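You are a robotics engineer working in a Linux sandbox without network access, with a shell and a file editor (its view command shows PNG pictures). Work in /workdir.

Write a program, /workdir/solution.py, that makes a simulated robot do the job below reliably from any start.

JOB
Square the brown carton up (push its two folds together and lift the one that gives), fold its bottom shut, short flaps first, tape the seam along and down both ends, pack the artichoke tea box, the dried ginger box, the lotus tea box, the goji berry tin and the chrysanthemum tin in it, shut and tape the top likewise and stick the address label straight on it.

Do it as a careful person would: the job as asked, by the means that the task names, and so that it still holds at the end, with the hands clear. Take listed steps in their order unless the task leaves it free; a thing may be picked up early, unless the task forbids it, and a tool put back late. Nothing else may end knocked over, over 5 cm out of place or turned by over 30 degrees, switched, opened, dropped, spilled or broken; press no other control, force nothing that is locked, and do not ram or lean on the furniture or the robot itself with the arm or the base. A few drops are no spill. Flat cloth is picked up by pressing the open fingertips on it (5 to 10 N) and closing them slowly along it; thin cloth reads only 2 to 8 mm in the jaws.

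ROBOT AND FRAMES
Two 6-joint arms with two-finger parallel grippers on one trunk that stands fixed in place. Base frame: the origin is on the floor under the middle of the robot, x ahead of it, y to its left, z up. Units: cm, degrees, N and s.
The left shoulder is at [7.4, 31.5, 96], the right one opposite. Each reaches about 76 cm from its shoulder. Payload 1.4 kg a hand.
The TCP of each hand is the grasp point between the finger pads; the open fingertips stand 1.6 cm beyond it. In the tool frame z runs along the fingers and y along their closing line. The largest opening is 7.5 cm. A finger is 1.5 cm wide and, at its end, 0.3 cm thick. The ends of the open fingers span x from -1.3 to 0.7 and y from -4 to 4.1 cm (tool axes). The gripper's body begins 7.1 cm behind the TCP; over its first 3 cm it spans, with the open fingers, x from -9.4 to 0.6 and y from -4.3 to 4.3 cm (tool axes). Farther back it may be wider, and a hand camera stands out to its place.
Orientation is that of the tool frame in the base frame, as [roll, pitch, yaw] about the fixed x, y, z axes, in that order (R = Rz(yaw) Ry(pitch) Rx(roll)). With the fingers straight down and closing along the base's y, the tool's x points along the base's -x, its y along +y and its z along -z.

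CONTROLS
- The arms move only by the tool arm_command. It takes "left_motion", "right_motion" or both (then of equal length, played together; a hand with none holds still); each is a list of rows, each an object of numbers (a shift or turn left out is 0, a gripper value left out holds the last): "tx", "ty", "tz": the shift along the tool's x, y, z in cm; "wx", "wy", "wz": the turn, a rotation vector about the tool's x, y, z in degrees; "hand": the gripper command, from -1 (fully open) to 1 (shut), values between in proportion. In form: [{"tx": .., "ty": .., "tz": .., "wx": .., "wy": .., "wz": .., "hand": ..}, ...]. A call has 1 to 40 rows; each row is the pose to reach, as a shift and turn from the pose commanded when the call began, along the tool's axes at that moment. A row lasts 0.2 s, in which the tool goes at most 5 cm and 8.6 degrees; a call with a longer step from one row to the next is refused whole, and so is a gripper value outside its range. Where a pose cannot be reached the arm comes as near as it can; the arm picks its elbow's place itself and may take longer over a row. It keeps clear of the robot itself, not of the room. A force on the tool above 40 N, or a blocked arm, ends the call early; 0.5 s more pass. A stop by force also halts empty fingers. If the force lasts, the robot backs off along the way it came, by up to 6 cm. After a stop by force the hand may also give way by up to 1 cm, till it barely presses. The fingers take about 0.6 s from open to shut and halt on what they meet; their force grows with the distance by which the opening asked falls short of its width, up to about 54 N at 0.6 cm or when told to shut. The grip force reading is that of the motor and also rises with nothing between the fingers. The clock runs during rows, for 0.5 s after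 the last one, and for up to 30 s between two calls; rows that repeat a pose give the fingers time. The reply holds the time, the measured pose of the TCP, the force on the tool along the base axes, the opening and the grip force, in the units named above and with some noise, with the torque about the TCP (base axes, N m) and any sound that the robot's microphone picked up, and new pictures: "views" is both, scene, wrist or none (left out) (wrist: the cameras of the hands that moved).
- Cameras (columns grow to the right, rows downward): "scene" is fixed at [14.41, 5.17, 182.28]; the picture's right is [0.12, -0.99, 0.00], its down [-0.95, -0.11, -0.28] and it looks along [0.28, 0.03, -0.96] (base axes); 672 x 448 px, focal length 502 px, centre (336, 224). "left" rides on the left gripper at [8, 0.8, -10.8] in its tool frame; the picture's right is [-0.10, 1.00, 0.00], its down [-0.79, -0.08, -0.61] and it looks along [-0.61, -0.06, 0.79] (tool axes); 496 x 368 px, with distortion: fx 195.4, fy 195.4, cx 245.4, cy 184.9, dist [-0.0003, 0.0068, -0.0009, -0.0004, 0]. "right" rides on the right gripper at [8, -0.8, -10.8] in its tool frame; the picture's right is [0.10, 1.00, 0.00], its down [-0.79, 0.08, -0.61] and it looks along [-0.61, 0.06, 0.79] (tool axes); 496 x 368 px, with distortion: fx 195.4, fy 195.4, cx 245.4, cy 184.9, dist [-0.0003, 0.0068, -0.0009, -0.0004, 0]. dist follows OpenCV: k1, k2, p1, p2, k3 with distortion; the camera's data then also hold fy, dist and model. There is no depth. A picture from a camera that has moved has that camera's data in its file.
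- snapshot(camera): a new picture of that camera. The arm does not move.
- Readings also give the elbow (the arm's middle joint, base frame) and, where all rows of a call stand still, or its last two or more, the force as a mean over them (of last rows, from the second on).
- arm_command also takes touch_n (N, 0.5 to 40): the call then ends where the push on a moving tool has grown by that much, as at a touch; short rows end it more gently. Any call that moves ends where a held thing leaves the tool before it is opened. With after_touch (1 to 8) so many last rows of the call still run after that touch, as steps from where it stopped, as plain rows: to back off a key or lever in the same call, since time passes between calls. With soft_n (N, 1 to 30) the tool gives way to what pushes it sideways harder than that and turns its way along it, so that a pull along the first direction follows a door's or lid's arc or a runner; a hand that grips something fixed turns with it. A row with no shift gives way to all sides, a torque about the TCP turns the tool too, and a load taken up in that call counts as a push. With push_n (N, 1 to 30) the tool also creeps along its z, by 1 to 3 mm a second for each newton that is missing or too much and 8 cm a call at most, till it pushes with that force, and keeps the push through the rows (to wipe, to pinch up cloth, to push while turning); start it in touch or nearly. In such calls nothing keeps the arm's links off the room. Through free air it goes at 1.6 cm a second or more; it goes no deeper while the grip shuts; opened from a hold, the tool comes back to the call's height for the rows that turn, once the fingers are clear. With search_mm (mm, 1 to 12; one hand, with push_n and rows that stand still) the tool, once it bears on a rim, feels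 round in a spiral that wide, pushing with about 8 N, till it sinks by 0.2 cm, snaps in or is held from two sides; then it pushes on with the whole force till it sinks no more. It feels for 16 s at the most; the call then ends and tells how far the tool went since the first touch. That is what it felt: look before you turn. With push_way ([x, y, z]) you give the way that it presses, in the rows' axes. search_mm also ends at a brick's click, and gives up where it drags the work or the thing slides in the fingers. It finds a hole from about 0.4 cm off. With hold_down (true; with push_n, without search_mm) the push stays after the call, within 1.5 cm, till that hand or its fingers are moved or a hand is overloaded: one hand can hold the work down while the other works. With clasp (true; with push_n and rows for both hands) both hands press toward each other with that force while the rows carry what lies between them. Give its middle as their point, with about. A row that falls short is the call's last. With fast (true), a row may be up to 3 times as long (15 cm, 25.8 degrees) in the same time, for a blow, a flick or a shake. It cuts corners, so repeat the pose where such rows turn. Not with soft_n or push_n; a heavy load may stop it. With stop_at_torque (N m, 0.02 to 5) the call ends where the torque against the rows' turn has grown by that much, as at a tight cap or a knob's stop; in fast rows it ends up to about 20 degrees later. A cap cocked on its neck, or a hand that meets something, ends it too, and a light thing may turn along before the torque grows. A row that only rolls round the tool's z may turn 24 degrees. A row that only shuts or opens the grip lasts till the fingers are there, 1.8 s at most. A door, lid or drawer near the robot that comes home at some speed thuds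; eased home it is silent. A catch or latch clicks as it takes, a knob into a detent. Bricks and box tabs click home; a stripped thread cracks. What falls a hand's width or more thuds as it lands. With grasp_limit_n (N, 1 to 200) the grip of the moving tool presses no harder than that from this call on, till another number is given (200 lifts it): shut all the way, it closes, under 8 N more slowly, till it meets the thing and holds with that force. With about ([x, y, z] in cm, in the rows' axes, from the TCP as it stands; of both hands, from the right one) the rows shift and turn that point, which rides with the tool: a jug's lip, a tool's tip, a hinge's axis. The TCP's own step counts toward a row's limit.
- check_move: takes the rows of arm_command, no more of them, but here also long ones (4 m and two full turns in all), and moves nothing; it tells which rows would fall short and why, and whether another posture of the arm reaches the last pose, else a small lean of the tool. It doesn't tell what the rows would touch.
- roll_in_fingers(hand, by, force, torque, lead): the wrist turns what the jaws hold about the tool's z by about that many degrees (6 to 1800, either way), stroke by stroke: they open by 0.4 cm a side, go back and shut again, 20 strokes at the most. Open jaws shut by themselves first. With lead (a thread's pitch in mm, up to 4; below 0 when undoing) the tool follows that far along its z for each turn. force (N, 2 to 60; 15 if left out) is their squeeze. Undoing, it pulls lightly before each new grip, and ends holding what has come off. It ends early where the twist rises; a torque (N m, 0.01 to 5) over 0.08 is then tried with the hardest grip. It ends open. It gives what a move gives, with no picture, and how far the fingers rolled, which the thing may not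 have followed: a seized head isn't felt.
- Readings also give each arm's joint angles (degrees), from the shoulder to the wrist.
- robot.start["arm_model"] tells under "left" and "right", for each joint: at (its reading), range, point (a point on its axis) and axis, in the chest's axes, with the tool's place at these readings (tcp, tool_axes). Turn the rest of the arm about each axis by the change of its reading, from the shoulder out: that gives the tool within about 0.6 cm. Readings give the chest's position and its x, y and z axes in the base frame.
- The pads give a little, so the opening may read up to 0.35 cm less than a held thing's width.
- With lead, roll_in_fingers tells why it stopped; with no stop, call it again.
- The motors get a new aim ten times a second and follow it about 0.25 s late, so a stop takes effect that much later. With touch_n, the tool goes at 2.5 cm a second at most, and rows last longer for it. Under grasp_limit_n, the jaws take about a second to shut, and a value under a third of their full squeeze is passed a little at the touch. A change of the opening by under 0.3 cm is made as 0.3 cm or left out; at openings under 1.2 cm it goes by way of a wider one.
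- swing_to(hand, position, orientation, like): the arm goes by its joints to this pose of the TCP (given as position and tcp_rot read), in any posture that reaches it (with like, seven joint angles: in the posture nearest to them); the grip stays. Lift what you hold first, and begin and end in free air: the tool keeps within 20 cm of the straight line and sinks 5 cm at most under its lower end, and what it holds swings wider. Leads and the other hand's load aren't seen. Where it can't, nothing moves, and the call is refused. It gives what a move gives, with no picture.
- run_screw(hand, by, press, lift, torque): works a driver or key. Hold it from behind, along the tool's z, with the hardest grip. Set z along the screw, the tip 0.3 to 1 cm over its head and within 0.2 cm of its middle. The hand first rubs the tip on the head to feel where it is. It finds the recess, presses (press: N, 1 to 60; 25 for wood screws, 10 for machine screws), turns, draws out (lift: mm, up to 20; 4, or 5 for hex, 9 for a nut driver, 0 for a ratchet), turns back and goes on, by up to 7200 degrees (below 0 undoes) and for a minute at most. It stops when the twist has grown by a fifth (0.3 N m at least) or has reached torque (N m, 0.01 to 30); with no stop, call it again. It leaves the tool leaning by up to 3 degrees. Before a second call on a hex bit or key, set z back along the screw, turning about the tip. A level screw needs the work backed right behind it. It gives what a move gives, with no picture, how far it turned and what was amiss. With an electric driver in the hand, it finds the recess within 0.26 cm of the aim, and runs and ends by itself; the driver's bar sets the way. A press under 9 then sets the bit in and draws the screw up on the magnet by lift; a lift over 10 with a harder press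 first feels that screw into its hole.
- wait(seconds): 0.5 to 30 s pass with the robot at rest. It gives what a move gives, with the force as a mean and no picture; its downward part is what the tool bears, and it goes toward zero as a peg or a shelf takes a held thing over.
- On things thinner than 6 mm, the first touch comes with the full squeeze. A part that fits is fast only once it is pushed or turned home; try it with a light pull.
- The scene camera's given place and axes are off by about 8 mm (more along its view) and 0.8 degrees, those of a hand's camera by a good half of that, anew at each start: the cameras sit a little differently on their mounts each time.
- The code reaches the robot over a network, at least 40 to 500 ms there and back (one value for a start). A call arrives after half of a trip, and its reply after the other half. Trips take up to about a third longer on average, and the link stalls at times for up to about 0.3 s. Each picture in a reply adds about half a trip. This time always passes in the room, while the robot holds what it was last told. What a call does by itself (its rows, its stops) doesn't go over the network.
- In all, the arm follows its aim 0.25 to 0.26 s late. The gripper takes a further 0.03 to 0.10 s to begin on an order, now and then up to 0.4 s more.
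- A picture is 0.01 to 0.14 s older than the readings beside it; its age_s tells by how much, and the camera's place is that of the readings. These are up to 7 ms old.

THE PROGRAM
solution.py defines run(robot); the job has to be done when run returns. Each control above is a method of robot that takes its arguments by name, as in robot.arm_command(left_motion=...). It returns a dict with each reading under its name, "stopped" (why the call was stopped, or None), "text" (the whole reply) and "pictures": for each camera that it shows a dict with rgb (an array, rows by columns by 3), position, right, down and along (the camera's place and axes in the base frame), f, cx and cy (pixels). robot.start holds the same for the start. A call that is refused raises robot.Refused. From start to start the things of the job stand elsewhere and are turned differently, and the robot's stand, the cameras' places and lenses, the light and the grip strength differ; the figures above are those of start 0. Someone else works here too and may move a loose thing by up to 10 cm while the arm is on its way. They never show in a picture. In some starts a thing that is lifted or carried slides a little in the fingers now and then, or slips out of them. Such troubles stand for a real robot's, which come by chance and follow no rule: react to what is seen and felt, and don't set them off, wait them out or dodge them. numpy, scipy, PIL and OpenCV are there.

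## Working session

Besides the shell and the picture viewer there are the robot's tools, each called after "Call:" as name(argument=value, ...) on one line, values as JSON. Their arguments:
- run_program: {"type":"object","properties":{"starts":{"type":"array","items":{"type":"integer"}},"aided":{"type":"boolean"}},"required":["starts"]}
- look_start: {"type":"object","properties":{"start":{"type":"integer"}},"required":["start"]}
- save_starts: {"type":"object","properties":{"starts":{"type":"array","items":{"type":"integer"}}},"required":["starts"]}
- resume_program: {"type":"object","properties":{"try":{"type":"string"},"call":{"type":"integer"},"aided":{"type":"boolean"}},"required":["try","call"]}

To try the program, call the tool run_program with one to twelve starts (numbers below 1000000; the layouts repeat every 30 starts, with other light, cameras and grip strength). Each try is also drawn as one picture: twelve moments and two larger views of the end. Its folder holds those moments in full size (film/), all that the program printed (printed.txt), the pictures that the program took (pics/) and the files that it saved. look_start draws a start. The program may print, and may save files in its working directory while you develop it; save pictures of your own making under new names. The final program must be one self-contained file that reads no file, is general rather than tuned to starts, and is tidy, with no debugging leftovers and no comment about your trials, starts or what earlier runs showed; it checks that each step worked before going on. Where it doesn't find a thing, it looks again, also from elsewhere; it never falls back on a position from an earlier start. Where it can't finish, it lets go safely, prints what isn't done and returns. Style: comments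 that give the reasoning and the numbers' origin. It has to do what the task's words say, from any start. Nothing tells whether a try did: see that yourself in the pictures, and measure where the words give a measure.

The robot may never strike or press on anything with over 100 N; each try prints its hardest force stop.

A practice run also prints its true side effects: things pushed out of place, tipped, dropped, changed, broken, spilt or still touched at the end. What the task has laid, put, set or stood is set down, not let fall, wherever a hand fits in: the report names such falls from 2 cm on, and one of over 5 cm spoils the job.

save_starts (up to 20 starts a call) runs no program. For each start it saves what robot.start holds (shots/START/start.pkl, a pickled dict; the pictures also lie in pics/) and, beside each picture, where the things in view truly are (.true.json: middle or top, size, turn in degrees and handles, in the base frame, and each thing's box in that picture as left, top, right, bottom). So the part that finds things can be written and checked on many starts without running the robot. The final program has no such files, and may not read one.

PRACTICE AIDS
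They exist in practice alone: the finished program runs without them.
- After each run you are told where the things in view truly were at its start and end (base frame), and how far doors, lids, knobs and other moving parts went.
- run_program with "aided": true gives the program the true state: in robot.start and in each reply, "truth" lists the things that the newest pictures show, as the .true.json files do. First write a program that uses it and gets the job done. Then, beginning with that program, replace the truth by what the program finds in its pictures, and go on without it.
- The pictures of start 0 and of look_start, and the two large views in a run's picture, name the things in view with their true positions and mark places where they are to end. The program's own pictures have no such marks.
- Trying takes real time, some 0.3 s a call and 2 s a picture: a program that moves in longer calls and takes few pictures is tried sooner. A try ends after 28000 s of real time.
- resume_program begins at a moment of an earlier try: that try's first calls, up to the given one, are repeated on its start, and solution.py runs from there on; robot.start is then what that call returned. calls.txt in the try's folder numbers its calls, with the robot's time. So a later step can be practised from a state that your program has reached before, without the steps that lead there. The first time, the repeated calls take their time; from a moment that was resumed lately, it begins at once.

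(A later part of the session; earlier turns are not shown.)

```bash
cd /workdir && cat src/e_see.py
```

```text
# ---------------------------------------------------------------- pictures

# Colours are points (log red/green, log green/blue) after white balance. Glare and print draw a colour toward grey
# and shade deepens it, so each is a sector of that plane: its direction, half its width, and its least strength.
WOOD = vec(0.30, 0.37)
COLOURS = dict(green=(137, 22, 0.15), pink=(-18, 9, 0.2), red=(11, 9, 0.45), yellow=(82, 5, 0.85), orange=(62, 5, 0.85))


def soft(v):
    """A smooth step from 0 to 1 about v = 0."""
    return 0.5 + 0.5 * np.tanh(v)


class View:
    """One picture with, for each material, how much each pixel looks like it."""

    def __init__(self, name, picture, cast=(0, 0)):
        self.read = Pose(picture['position'], nearest_rotation(np.column_stack([picture[k] for k in ('right', 'down', 'along')])))
        self.f, self.centre = picture['f'], vec(picture['cx'], picture['cy'])
        self.dist = picture.get('dist', np.zeros(5))
        self.rgb = cv2.GaussianBlur(picture['rgb'].astype(np.float32), (0, 0), 0.7) + 6
        log = np.log(cv2.GaussianBlur(self.rgb, (0, 0), 0.8))
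        self.light = log.mean(2) - np.percentile(log.mean(2), 97)
        self.chroma = log[..., :2] - log[..., 1:]
        self.name, self.cast, self.maps = name, cast, {}
        self.hidden = np.zeros((math.ceil(log.shape[0] / 6), math.ceil(log.shape[1] / 6)), bool)  # by the arms, in cells of 6 pixels

    def project(self, camera, points):
        """Pixels of points; those behind the camera or far outside the picture go to (-99, -99)."""
        local = camera.inv() @ points
        ahead = local[..., 2:] > 0.55 * np.linalg.norm(local[..., :2], axis=-1, keepdims=True) + 0.5
        flat = local[..., :2] / np.where(ahead, local[..., 2:], 1e3)
        r2 = (flat ** 2).sum(-1, keepdims=True)
        k1, k2, p1, p2, k3 = self.dist
        flat = flat * (1 + r2 * (k1 + r2 * (k2 + r2 * k3)) + 2 * flat @ [[p2], [p1]]) + r2 * vec(p2, p1)
        return np.where(ahead, flat * self.f + self.centre, -99)

    def inside(self, pixels, margin=3):
        return ((pixels > margin) & (pixels < vec(*self.light.shape[::-1]) - 1 - margin)).all(-1)

    def hide(self, camera, balls, parts):
        rows, columns = np.indices(self.hidden.shape) * 6 + 2.5
        flat = (np.c_[columns.ravel(), rows.ravel()] - self.centre) / self.f
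        points = camera @ np.c_[flat * (1 - self.dist[1] * (flat ** 2).sum(1, keepdims=True) ** 2), np.ones(len(flat))]
        hidden = behind_balls(balls, camera.p, points) | np.isfinite(entries(parts, camera.p, points).min(1))
        self.hidden = cv2.dilate(hidden.reshape(self.hidden.shape).astype(np.uint8), np.ones((3, 3))) > 0

    def free(self, pixels):
        cells = np.clip(pixels // 6, 0, np.array(self.hidden.shape[::-1]) - 1).astype(int)
        return ~self.hidden[cells[..., 1], cells[..., 0]]

    def colour_cast(self):
        """From the table, which is most of the brown in front of the robot, and the least yellow of it."""
        pixels = self.project(self.read, np.array([[(x, y, TABLE) for x in range(32, 80)] for y in range(-40, 40)]))
        chroma = sample(self.chroma, pixels)[self.inside(pixels) & (sample(self.light, pixels) > -2)]
        chroma = chroma[np.linalg.norm(chroma - WOOD, axis=1) < 0.2]
        yellowness = chroma[:, 1] - chroma[:, 0]
        return np.median(chroma[yellowness <= np.percentile(yellowness, 70)], 0) - WOOD

    def map(self, material):
        if material not in self.maps:
            chroma, lit = self.chroma - self.cast, soft((self.light + 2.5) / 0.25)
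            if material in ('card', 'wood'):
                yellower = cv2.GaussianBlur(chroma[..., 1] - chroma[..., 0], (0, 0), 1) - (WOOD[1] - WOOD[0])
                like = soft((0.13 - abs(yellower - 0.04)) / 0.03) * soft((chroma.sum(2) - 0.38) / 0.06) * lit
                if material == 'card':  # it is yellower than the table by 0.07, but less so in the light that the table throws back
                    like *= 0.45 + 0.55 * soft((yellower - 0.03) / 0.025)
            elif material == 'white':
                like = soft((0.19 - np.linalg.norm(chroma, axis=2)) / 0.05) * soft((self.light + 0.55) / 0.2)
            elif material in ('dark', 'finger'):
                like = np.maximum(soft((0.42 - np.linalg.norm(chroma, axis=2)) / 0.12) * soft((-0.9 - self.light) / 0.3), 1 - lit)
            else:
                hue, half, least = COLOURS[material]
                strength, off = np.linalg.norm(chroma, axis=2), abs(wrap(np.degrees(np.arctan2(chroma[..., 1], chroma[..., 0])) - hue))
                like = soft((0.05 + strength * np.radians(half - off)) / 0.04) * soft((strength - least + 0.5 * np.minimum(self.light + 1.3, 0)) / 0.08)
            self.maps[material] = like.astype(np.float32)
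        return self.maps[material]


def sample(image, pixels):
    """The picture's values at a table of pixels."""
    if not pixels.size:
        return np.zeros(pixels.shape[:2] + image.shape[2:])
    return cv2.remap(image, pixels.astype(np.float32), None, cv2.INTER_LINEAR, borderMode=cv2.BORDER_REPLICATE)


class Solid:
    """A convex body in its own axes: the planes of its faces, and its edges with the faces that meet in them."""

    def __init__(self, corners):
        hull = ConvexHull(corners)
        self.planes = np.unique(hull.equations.round(4) + 0.0, axis=0)
        pairs = [(i, k, j) for i, around in enumerate(hull.neighbors) for k, j in enumerate(around)
                 if i < j and hull.equations[i, :3] @ hull.equations[j, :3] < 0.9999]
        self.ends = hull.points[[np.delete(hull.simplices[i], k) for i, k, _ in pairs]]
        self.faces = hull.equations[[[i, j] for i, _, j in pairs]]


@functools.lru_cache(None)
def cuboid(*size):
    return Solid(np.array(list(itertools.product(*[(-s / 2, s / 2) for s in size]))))


def prism(outline, low, high):
    return Solid(np.array([(x, y, z) for x, y in outline for z in (low, high)]))


def cylinder(radius, low, high):
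    return prism([(1.006 * radius * cos(a), 1.006 * radius * sin(a)) for a in range(0, 360, 15)], low, high)


# A solid at a pose. One without a material only hides what lies behind it.
Part = collections.namedtuple('Part', 'solid pose material owner', defaults=[None])


def entries(parts, eye, points):
    """Where the rays from the eye through the points enter each part, as a share of the way (inf: never)."""
    normals = np.vstack([part.solid.planes[:, :3] @ part.pose.R.T for part in parts])
    heights = np.concatenate([part.solid.planes @ np.r_[part.pose.inv() @ eye, 1] for part in parts])
    first = np.cumsum([0] + [len(part.solid.planes) for part in parts[:-1]])
    rates = (points - eye) @ normals.T + 1e-12
    shares = -heights / rates
    enter = np.maximum.reduceat(np.where(rates < 0, shares, -np.inf), first, 1)
    leave = np.minimum.reduceat(np.where(rates > 0, shares, np.inf), first, 1)
    return np.where((enter < leave) & (enter > 0), enter, np.inf)


def behind_balls(balls, eye, points):
    rays, centres = points - eye, balls[:, :3] - eye
    along = rays / np.linalg.norm(rays, axis=1, keepdims=True) @ centres.T
    return (((centres ** 2).sum(1) - along ** 2 < balls[:, 3] ** 2) & (along > 0)).any(1)


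class Outline:
    """Points on the parts' visible contours in one view, about every 6 pixels."""

    def __init__(self, view, camera, parts, everywhere=False):
        eye, rows = camera.p, []
        for k, part in enumerate(parts):
            facing = part.solid.faces @ np.r_[part.pose.inv() @ eye, 1] > 0
            contour = (facing[:, 0] != facing[:, 1]) & bool(part.material)
            ends = part.pose @ part.solid.ends[contour]
            rows.append(np.c_[ends.reshape(-1, 6), part.solid.faces[contour, :, :3].sum(1) @ part.pose.R.T, np.full(len(ends), k)])
        rows = np.vstack(rows)
        counts = np.ceil(np.linalg.norm(rows[:, 3:6] - rows[:, :3], axis=1) / 0.35).astype(int)
        shares = np.concatenate([(np.arange(n) + 0.5) / n for n in counts])[:, None]
        rows = np.repeat(rows, counts, 0)
        points = rows[:, :3] + shares * (rows[:, 3:6] - rows[:, :3])
        pixels = view.project(camera, points)
        steps = np.linalg.norm(view.project(camera, points + (rows[:, 3:6] - rows[:, :3]) / np.repeat(counts, counts)[:, None]) - pixels, axis=1)
        keep = view.inside(pixels) & (np.diff(np.cumsum(np.minimum(steps, 6)) // 6, prepend=0) > 0)
        rows, points, pixels = rows[keep], points[keep], pixels[keep]
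        outward = np.cross(rows[:, 3:6] - rows[:, :3], points - eye)
        outward *= (np.sign((outward * rows[:, 6:9]).sum(1)) / np.linalg.norm(outward, axis=1))[:, None]
        normals = (outward @ camera.R)[:, :2]
        scale = view.f / (camera.inv() @ points)[:, 2] / np.linalg.norm(normals, axis=1)  # pixels per cm
        own = rows[:, 9].astype(int)
        behind = entries(parts, eye, points + outward * (2.5 / scale)[:, None])
        keep = (behind.min(1) > 1 - 0.6 / np.linalg.norm(points - eye, axis=1)) & (entries(parts, eye, points + 0.02 * outward).min(1) > 0.995)
        materials = np.array([str(part.material) for part in parts])
        inner = np.isfinite(behind.min(1)) & (materials[behind.argmin(1)] == materials[own])  # the same material lies behind
        keep &= np.where(materials[own] == 'finger', ~inner, view.free(pixels) | everywhere)
        self.part, self.points, self.pixels, self.outward, self.scale = own[keep], points[keep], pixels[keep], outward[keep], scale[keep]
        self.normals = (normals / np.linalg.norm(normals, axis=1, keepdims=True))[keep]
        self.material, self.inner = materials[self.part], inner[keep]

    def match(self, view, reach):
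        """The four best edges in the picture across each point: their offsets in pixels, and strengths from 0 to 1."""
        steps = np.arange(-reach - 4, reach + 5)
        lines = self.pixels[:, None] + steps[:, None] * self.normals[:, None]
        aside = 1.5 * self.normals[:, None, ::-1] * [1, -1]
        colour = sum(sample(view.rgb, lines + k * aside) for k in (-1, 0, 1))
        change = (colour[:, 5:-3] - colour[:, 3:-5]) / (colour[:, 5:-3] + colour[:, 3:-5] + 60)
        contrast = np.sqrt(change.mean(2) ** 2 + 12 * change.var(2))
        slope = np.linalg.norm(colour[:, 5:-3] - colour[:, 3:-5], axis=2) * np.sqrt(contrast / (abs(change.mean(2)) + 0.3 * contrast + 1e-6))
        like = np.zeros(lines.shape[:2])
        for material in set(self.material):
            like[self.material == material] = sample(view.map(material), lines[self.material == material])
        within, beyond = (like[:, :-8] + like[:, 1:-7] + like[:, 2:-6]) / 3, (like[:, 6:-2] + like[:, 7:-1] + like[:, 8:]) / 3
        strength = contrast ** 2 / (contrast ** 2 + 0.04 ** 2) * np.where(self.inner[:, None], 0.6 * np.maximum(within, beyond), within * (1 - 0.8 * beyond))
        before, here, after = slope[:, :-2], slope[:, 1:-1], slope[:, 2:]
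        free = view.inside(lines[:, 5:-5], 1) & (view.free(lines[:, 5:-5]) | (self.material == 'finger')[:, None])
        strength = strength[:, 1:-1] * ((here >= before) & (here > after) & free)
        offsets = steps[5:-5] + 0.5 * (before - after) / np.minimum(before + after - 2 * here, -1e-6)
        best = np.argsort(-strength, 1)[:, :4]
        return np.clip(np.take_along_axis(offsets, best, 1), -reach, reach), np.take_along_axis(strength, best, 1)
```

```bash
cd /workdir && cat src/e_fit.py
```

```text
# ---------------------------------------------------------------- finding things, and the arms' own errors

CAMERAS = ('scene', *SIDES)
GOODS_COLOURS = dict(zip(GOODS, ('green', 'orange', 'pink', 'red', 'yellow')))
SHAPES = {
    'table': [Part(prism(TABLE_OUTLINE, -2.9, 0), Pose(), 'wood'), Part(cuboid(16, 18, 6), Pose([51, -14, 3]), None)],  # with the ornament on it
    'instruction board': [Part(cuboid(*BOARD), BOARD_LEAN, 'white')],
    'tape gun': [Part(cylinder(3.8, -0.05, 0.05), Pose([-10.55, 5.85, 2.45]), 'red'), Part(cylinder(5.33, -2.4, 2.4), Pose([-10.55, 5.85, 0]), 'orange'),
                 Part(cuboid(12.9, 2, 2.85), Pose([-23, 3.1, 0]), 'red'), Part(cuboid(6.8, 4.4, 5.4), Pose([-2.1, 0.9, 0]), None)],
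    'label feeder': [Part(cuboid(*FEEDER), Pose(), 'dark')],
    'address label': [Part(cuboid(*LABEL), Pose(), 'white')],
    **{name: [Part(cuboid(*BOX) if size is BOX else cylinder(TIN[0] / 2, -2, 2), Pose(), GOODS_COLOURS[name])] for name, size in GOODS.items()}}
# The pointed end of a finger, from its inner face, and the rest of the hand, which hides what lies behind it.
FINGER = [(1.55, 0.6, -0.55, 0.26), (-0.7, 0.6, -2.25, 0.67), (-3.2, 0.6, -4, 1.64)]  # sections: z, x of the front and the rear, thickness
FINGERS = [(sign, Solid(np.array([corner for z, front, rear, thick in piece for corner in ((front, 0, z), (rear, 0, z), (front, sign * thick, z))])))
           for sign in (1, -1) for piece in zip(FINGER, FINGER[1:])]
PALM = Part(cuboid(10.2, 11.5, 14), Pose([-4.3, 0, -10.1]), None)


TINS = [name for name, size in GOODS.items() if size is TIN]
# Each thing's height over the table, and the turns to try in a search.
LOOSE = {'tape gun': (GUN_HALF, np.arange(-180, 180, 8)), 'address label': (LABEL_TOP - TABLE, np.arange(-84, 85, 12)),
         **{name: (BOARD_TOP - TABLE + 2, np.zeros(1) if name in TINS else np.arange(-90, 90, 15)) for name in GOODS}}
SLIDE = vec(0.5, 0.1, 0.5, 1, 3, 1)  # how a thing may sit in the fingers: their pads fix three of its six freedoms


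def moved(pose, by):
    """A pose shifted (cm) and turned about its own origin (degrees)."""
    return Pose(pose.p + by[:3], turn(by[3:6]) @ pose.R)


def on_table(shift, yaw, lift=0):
    """A doubt of a thing that stands on something."""
    return vec(shift, shift, lift, 0, 0, yaw)


def carton_doubt(shift, yaw, shear=0.5, flaps=0):
    return np.r_[on_table(shift, yaw), shear, np.broadcast_to(flaps, 4)]


class Eyes:
    """Fits the outlines of known shapes to the pictures. One Kalman filter estimates all at once: the things'
    places, how each camera sits on its mount, and what the joints' readings are off by. A hand's camera
    sees its own fingers, so it ties the true fingertips to the things."""

    def __init__(self, robot, arms, world):
        self.robot, self.arms, self.world = robot, arms, world
        self.casts = {}
        self.mount = {s: arms.read[s].inv() @ View(s, robot.start['pictures'][s]).read for s in SIDES}
        self.skew = {name: np.zeros(6) for name in CAMERAS}
        self.slots, self.cov = {}, np.zeros((0, 0))
        self.views, self.seen, self.postures, self.left_out = [], {}, {}, set()
        self.doubt('scene', (0.8, 0.8, 1.6, 0.8, 0.8, 0.8))
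        for side in SIDES:
            self.doubt(side, (0.4, 0.4, 0.9, 0.5, 0.5, 0.5))
            self.doubt(side + ' arm', (1.5, 1.5, 1.8, 2.2, 2, 1.8))
        # The fingers start wide open, which tells how far away the camera sits.
        self.fit([View(s, robot.start['pictures'][s]) for s in SIDES], (14, 6, 4))

    # ------------------------------------------------------------ what is estimated

    def doubt(self, name, sigma, anew=False):
        """Add to the uncertainty of something, or start it anew."""
        if name not in self.slots:
            self.slots[name] = len(self.cov) + np.arange(len(sigma))
            self.cov = np.pad(self.cov, (0, len(sigma)))
        slot = self.slots[name]
        if anew:
            self.cov[slot], self.cov[:, slot] = 0, 0
        self.cov[slot, slot] += np.square(sigma)

    def nudge(self, name, by):
        if name in CAMERAS:
            self.skew[name] = self.skew[name] + by
        elif name.endswith(' arm'):
            self.arms.fault[name[:-4]] = self.arms.fault[name[:-4]] + by
        elif name == 'carton':  # as any thing, and then its shear and its upper flaps
            carton = self.world.carton
            carton.place = moved(carton.place, by)
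            floor, carton.shear = carton.floor, carton.shear + by[6]
            carton.place = floor @ Pose(-WIDE / 2 * cos(carton.shear) * Y)
            for wall, angle in zip(OUT, by[7:]):
                carton.flaps['upper', wall] += angle
        elif name in self.world.holder:
            self.world.places[name] = moved(Pose(), by) @ self.world.places[name]
        elif name in self.world.places:
            self.world.places[name] = moved(self.world.places[name], by)

    def parts(self, name):
        world = self.world
        if name == 'carton':
            plates = world.carton.plates() if world.carton else {}
            return [Part(cuboid(*2 * plate.half), plate.pose, 'card', name) for key, plate in plates.items() if key not in self.left_out]
        if name in SIDES:
            place, half = self.arms.pose(name), self.arms.width(name) / 2
            shapes = [Part(solid, Pose(sign * half * Y), 'finger') for sign, solid in FINGERS] + [PALM]
        else:
            place, shapes = self.place(name), SHAPES[name]
        return [Part(part.solid, place @ part.pose, part.material, name) for part in shapes]

    def camera(self, view):
        nominal = view.read if view.name == 'scene' else self.arms.pose(view.name) @ self.mount[view.name]
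        return nominal @ moved(Pose(), self.skew[view.name])

    def everything(self, view):
        """Only a hand's own camera is near enough to make out its fingers."""
        return [part for name in ['carton', *self.world.places] + [view.name] * (view.name in SIDES) for part in self.parts(name)]

    # ------------------------------------------------------------ fitting

    def take(self, *cameras):
        arms, self.views = self.arms, []
        for name in cameras:
            reply = self.robot.snapshot(camera=name)
            trace(self.arms, 'snapshot', reply); dump(pic=name, n=DEV['n'], tag='', expect=expected(self.world))  #D
            view = View(name, reply['pictures'][name])
            if name in SIDES:  # the arm may have crept since its last reading
                arms.read[name] = view.read @ self.mount[name].inv()
            if name not in self.casts:
                self.casts[name] = view.colour_cast()
            view.cast = self.casts[name]
            self.hide_arms(view)
            self.views.append(view)
        return self.views

    def hide_arms(self, view):
        arms, camera = self.arms, self.camera(view)
        balls = np.vstack([arms.chain[s].body(arms.chain[s].solve([arms.pose(s)]), hand_balls(arms.width(s)))[0] for s in SIDES if s != view.name])
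        view.hide(camera, balls, [part for s in SIDES for part in self.parts(s)])

    def rates(self, view):
        """How fast each part moves past the camera with each number of the filter, as a twist about the base's origin."""
        def frames(name):
            owners = {name, name[:-4], *(held for held, side in self.world.holder.items() if name == side + ' arm')}
            return [self.camera(view)] + [part.pose for owner in present if owner in owners for part in self.parts(owner)], owners

        parts = self.everything(view)
        present, rates = list(dict.fromkeys(part.owner for part in parts)), np.zeros((len(parts), 6, len(self.cov)))
        for name, slot in self.slots.items():
            before, owners = frames(name)
            for k in np.flatnonzero(self.cov[slot, slot]):
                step = 0.01 * np.eye(len(slot))[k]
                self.nudge(name, step)
                after, _ = frames(name)
                self.nudge(name, -step)
                spins = np.array([b.R @ a.R.T for a, b in zip(before, after)])[:, [2, 0, 1], [1, 2, 0]]
                twists = np.c_[[b.p - a.p for a, b in zip(before, after)] - np.cross(spins, [a.p for a in before]), spins] / 0.01
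                rates[[part.owner in owners for part in parts], :, slot[k]] = twists[1:]
                rates[:, :, slot[k]] -= twists[0]
        return rates

    def measure(self, view, rates, reach):
        """For each point of the outlines: how it moves with the filter's numbers, the edges near it, and how much it counts."""
        self.hide_arms(view)
        parts = self.everything(view)
        outline = Outline(view, self.camera(view), parts)
        lever = np.c_[outline.outward, np.cross(outline.points, outline.outward)] * outline.scale[:, None]
        noise = np.hypot(0.7, 0.1 * outline.scale)  # pixels: the picture's, and a millimetre of the shapes'
        worth = 1 / (2 + np.bincount(outline.part)[outline.part] / 12)  # the points of one part err alike
        owners = np.array([part.owner for part in parts])[outline.part]
        return (np.einsum('ni,nij->nj', lever, rates[outline.part]), *outline.match(view, reach), noise, worth, owners, outline.inner)

    def fit(self, views, reaches=(26, 9, 4)):
        """Each point takes the edge that suits best, first loosely and then ever more strictly."""
        rates, total = [self.rates(view) for view in views], np.zeros(len(self.cov))
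        for reach in reaches:
            slopes, offsets, strengths, noise, worth, owners, inner = map(
                np.concatenate, zip(*[self.measure(view, rate, reach) for view, rate in zip(views, rates)]))
            spread = np.minimum(((slopes @ self.cov) * slopes).sum(1), (reach / 2.2) ** 2)
            step = np.zeros(len(total))
            for loose in (1, 1, 0.6, 0.35, 0.2, 0.1, 0.05, 0, 0):
                variance = noise ** 2 + loose * spread
                chances = strengths * np.exp(-(offsets - (slopes @ step)[:, None]) ** 2 / (3 * variance[:, None]))
                shares = chances / (0.12 + chances.sum(1, keepdims=True)) * (worth / variance)[:, None]
                gain = np.linalg.solve(np.eye(len(total)) + self.cov @ (slopes.T * shares.sum(1) @ slopes), self.cov)
                step = gain @ (slopes.T @ ((shares * offsets).sum(1) + shares.sum(1) * (slopes @ total))) - total
            total += step
            for name, slot in self.slots.items():
                self.nudge(name, step[slot])
        self.cov = (gain + gain.T) / 2
        found, counts = np.minimum(chances.max(1) / 0.35, 1), np.where(inner, 0.3, 1)
        self.seen = {name: (found @ (counts * (owners == name)), counts[owners == name].sum()) for name in set(owners)}

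    def fit_all(self, views):
        """The scene camera goes first: it errs least, and brings the hands' cameras within reach of the right edges."""
        self.fit([view for view in views if view.name == 'scene'] or views, (26, 8))
        self.fit(views)

    def quality(self, name):
        """The share of a thing's outline that the last fit found, marked down where little of it is in view."""
        found, points = self.seen.get(name, (0, 0))
        return found / (points + 4)

    def evidence(self, name):
        found, points = self.seen.get(name, (0, 0))
        return found - 0.35 * points

    def search(self, views, name, shifts, changes):
        """Move a thing to where its material lies within its outline and not beyond. Tries each change at each shift."""
        anchor, best = self.parts(name)[0].pose.p, (-np.inf, None)
        for change in changes:
            self.nudge(name, change)
            parts = self.parts(name)
            ways = shifts + (anchor - parts[0].pose.p) * (name != 'carton' and name not in self.world.holder)
            scores, count = np.zeros(len(ways)), 1
            for view in views:
                camera = self.camera(view)
                outline = Outline(view, camera, parts, everywhere=True)
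                outer = np.flatnonzero(~outline.inner)
                outer = outer[::len(outer) // 50 + 1]
                for material in set(outline.material[outer]):
                    pick = outer[outline.material[outer] == material]
                    within, beyond = (view.project(camera, ways[:, None] + outline.points[pick] + gap * outline.outward[pick]) for gap in (-0.8, 0.8))
                    clear = view.inside(within) & view.inside(beyond) & view.free(within) & view.free(beyond)
                    scores += ((sample(view.map(material), within) ** 2 - sample(view.map(material), beyond) ** 2) * clear).sum(1)
                count += len(outer)
            self.nudge(name, -change)
            if scores.max() / count > best[0]:
                best = scores.max() / count, change + np.pad(ways[scores.argmax()], (0, len(change) - 3))
        self.nudge(name, best[1])

    def sweep(self, views, name, angles, within=200):
        """Search the table for a thing, wherever its material shows and no other thing accounts for that."""
        part = self.parts(name)[0]
        others = [other for other in self.everything(views[0]) if other.owner not in (name, 'label feeder', 'carton') and other.material != 'wood']
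        points = self.world.places['table'] @ (grid(32, 54) + [30, -52, part.pose.p[2] - TABLE])
        shows = np.zeros(len(points), bool)
        for view in views:
            camera = self.camera(view)
            pixels = view.project(camera, points)
            like = sample(view.map(part.material), pixels.reshape(65, -1, 2))
            shows |= ((cv2.dilate(like, np.ones((3, 3))).ravel() > 0.7) & view.inside(pixels) & view.free(pixels)
                      & np.isinf(entries(others, camera.p, points).min(1)))
        for block in self.world.room(without=(name, 'label feeder')):
            shows &= block.gap(np.c_[points, np.full(len(points), 2)][:, None]) > 0
        shifts, size = points[shows] - part.pose.p, len(self.slots[name])
        self.search(views, name, np.vstack([0 * X, shifts[np.linalg.norm(shifts, axis=1) < within]]), turns(angles, size))
        self.search(views, name, grid(1.5, 1.5, 0.5), turns((-6, -3, 0, 3, 6), size))

    def save(self):
        return copy.deepcopy((self.world.carton, self.world.places, self.skew, self.arms.fault, self.slots, self.cov, self.seen))

    def restore(self, state):
        self.world.carton, self.world.places, self.skew, self.arms.fault, self.slots, self.cov, self.seen = copy.deepcopy(state)

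    # ------------------------------------------------------------ looking

    def survey(self):
        """Find everything: the big things from above, which sets the hands' cameras right, and then the small
        ones in all pictures, since the arms hide some from above. Gives the names of those not found."""
        world, views = self.world, self.take(*CAMERAS)
        world.carton, world.places = None, {'table': spot(28, 50, 0)}
        self.doubt('table', on_table(2, 1.5), anew=True)
        self.search(views[:1], 'table', grid(16, 16), turns((0,)))
        middle = world.places['table'] @ Pose([25, -52, 0])
        world.places['instruction board'] = middle @ Pose(13 * X)
        self.doubt('instruction board', on_table(1.5, 4), anew=True)
        self.search(views[:1], 'instruction board', grid(12, 12), turns(range(-16, 17, 4)))
        world.carton = Carton(middle @ Pose(-9 * X))
        self.doubt('carton', carton_doubt(1.5, 5), anew=True)
        self.sweep(views[:1], 'carton', range(-48, 49, 6))
        self.fit(views[:1])
        self.fit(views[1:])
        for name, (height, _) in LOOSE.items():
            world.places[name] = middle + height * Z
            self.find(views, name)
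        self.fit(views, (12, 6, 4))
        return [name for name in ('table', 'carton', *LOOSE) if not self.sure(name)]

    def find(self, views, name, within=200):
        self.doubt(name, on_table(1.2, 8 * (name not in TINS), 0.3 * (name in GOODS)), anew=True)
        self.sweep(views, name, LOOSE[name][1] - (wrap(yaw_of(self.world.places[name]), 180) if name == 'address label' else 0), within)
        if name == 'address label' and abs(self.world.places[name].p[2] - LABEL_TOP) < 1:
            self.world.places['label feeder'] = self.world.places[name] @ FEEDER_PLACE
            self.doubt('label feeder', on_table(1.2, 5), anew=True)

    def sure(self, name):
        """Well matched, and by edges that fix its turn (the gun's round roll alone does not)."""
        yaw = self.slots[name][5]
        return self.quality(name) > (0.5 if name == 'carton' else 0.42) and self.cov[yaw, yaw] < (5 if name in GOODS else 2) ** 2

    def place(self, name):
        place, holder = self.world.places[name], self.world.holder.get(name)
        return self.arms.pose(holder) @ place if holder else place

    def look(self, name, cameras, searches, enough, refine=None):
        """Fit everything from where it is believed to be. Unless the thing then matches well enough,
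        start again after each search, and keep the best."""
        views = self.take(*cameras)
        for side in SIDES:  # the joints' errors change with the posture, by up to 0.6 degrees
            posture = np.array(self.arms.reply[side + '_joint angles'])
            self.doubt(side + ' arm', np.full(6, min(0.6, 0.1 + norm(posture - self.postures.get(side, posture)) / 150)))
            self.postures[side] = posture
        before, results = self.save(), []
        for search in (None, *searches):
            if search:
                self.restore(before)
                search(views)
            self.fit_all(views)
            if refine:
                refine(views)
            results.append((self.evidence(name), len(results), self.save()))
            if self.quality(name) > enough:
                break
        self.restore(max(results)[2])
        DEV['second'] = '%d/%d' % (max(results)[1], len(results))  #D
        return self.sure(name)

    def look_at(self, name, *cameras, within=15):
        """Someone may have moved it by 10 cm."""
        self.doubt(name, on_table(0.5, 4 * (name not in TINS)))
        return self.look(name, cameras, [lambda views: self.find(views, name, within)], 0.8)

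    def look_at_held(self, name, *cameras):
        slides = np.array([(x, 0, z, 0, angle, 0) for x in range(-3, 4) for z in (-1, 0, 1) for angle in range(-24, 25, 8)], float)
        self.doubt(name, SLIDE, anew=True)
        return self.look(name, cameras, [lambda views: self.search(views, name, np.zeros((1, 3)), slides)], 0.6)

    def look_at_carton(self, *cameras, others=(), scan=()):
        """others: the other states that it may be in. scan: the flaps that may stand at any angle."""
        def search(guess, views):
            self.world.carton = guess.copy()
            self.search(views, 'carton', grid(11, 11), turns(range(-30, 31, 5), 11))

        def walls_first(views):
            self.left_out = {('upper', wall) for wall in scan}
            self.fit_all(views)
            self.scan_flaps(scan, views)

        carton = self.world.carton
        self.doubt('carton', carton_doubt(1, 4, 0.5 if carton.shut else 3, [4 * (carton.flaps['upper', wall] != 90) for wall in OUT]), anew=True)
        searches = [walls_first] * bool(scan) + [functools.partial(search, guess) for guess in (carton.copy(), *others)]
        return self.look('carton', cameras or CAMERAS, searches, 0.6, scan and functools.partial(self.scan_flaps, scan))

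    def scan_flaps(self, walls, views):
        def score(wall, angle):
            flaps['upper', wall], total = angle, 0
            for view in views:
                outline = Outline(view, self.camera(view), self.parts('carton'))
                offsets, strengths = outline.match(view, 6)
                total += (np.minimum((strengths * np.exp(-(offsets / 3.5) ** 2)).max(1) / 0.35, 1) - 0.45) @ np.where(outline.inner, 0.3, 1)
            return total

        flaps, changed = self.world.carton.flaps, np.zeros(4)
        for wall in walls:
            was = flaps['upper', wall]
            self.left_out.discard(('upper', wall))
            flaps['upper', wall] = max((was, *range(-16, 90, 8)), key=lambda angle: score(wall, angle) + 4 * (angle == was))
            changed[list(OUT).index(wall)] = flaps['upper', wall] != was
        if changed.any():
            self.doubt('carton', carton_doubt(0.3, 1, 0, 5 * changed))
            self.fit(views, (8, 4))

    def shows(self, material, points, normal):
        """How much points on a surface look like a material in the last pictures; NaN where none shows them well."""
        like = np.full(len(points), np.nan)
        for view in self.views:
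            camera = self.camera(view)
            pixels, rays = view.project(camera, points), camera.p - points
            shown = (view.inside(pixels) & view.free(pixels) & (rays @ normal > 0.25 * np.linalg.norm(rays, axis=1))
                     & (entries(self.everything(view), camera.p, points + 0.3 * normal).min(1) > 1))
            like = np.fmax(like, np.where(shown, sample(view.map(material), pixels[None])[0], np.nan))
        return like


def grid(span_x, span_y, step=1.0):
    return np.array([(x, y, 0) for x in np.arange(-span_x, span_x + 0.01, step) for y in np.arange(-span_y, span_y + 0.01, step)])


def turns(angles, size=6):
    return np.outer(angles, np.eye(size)[5])
```

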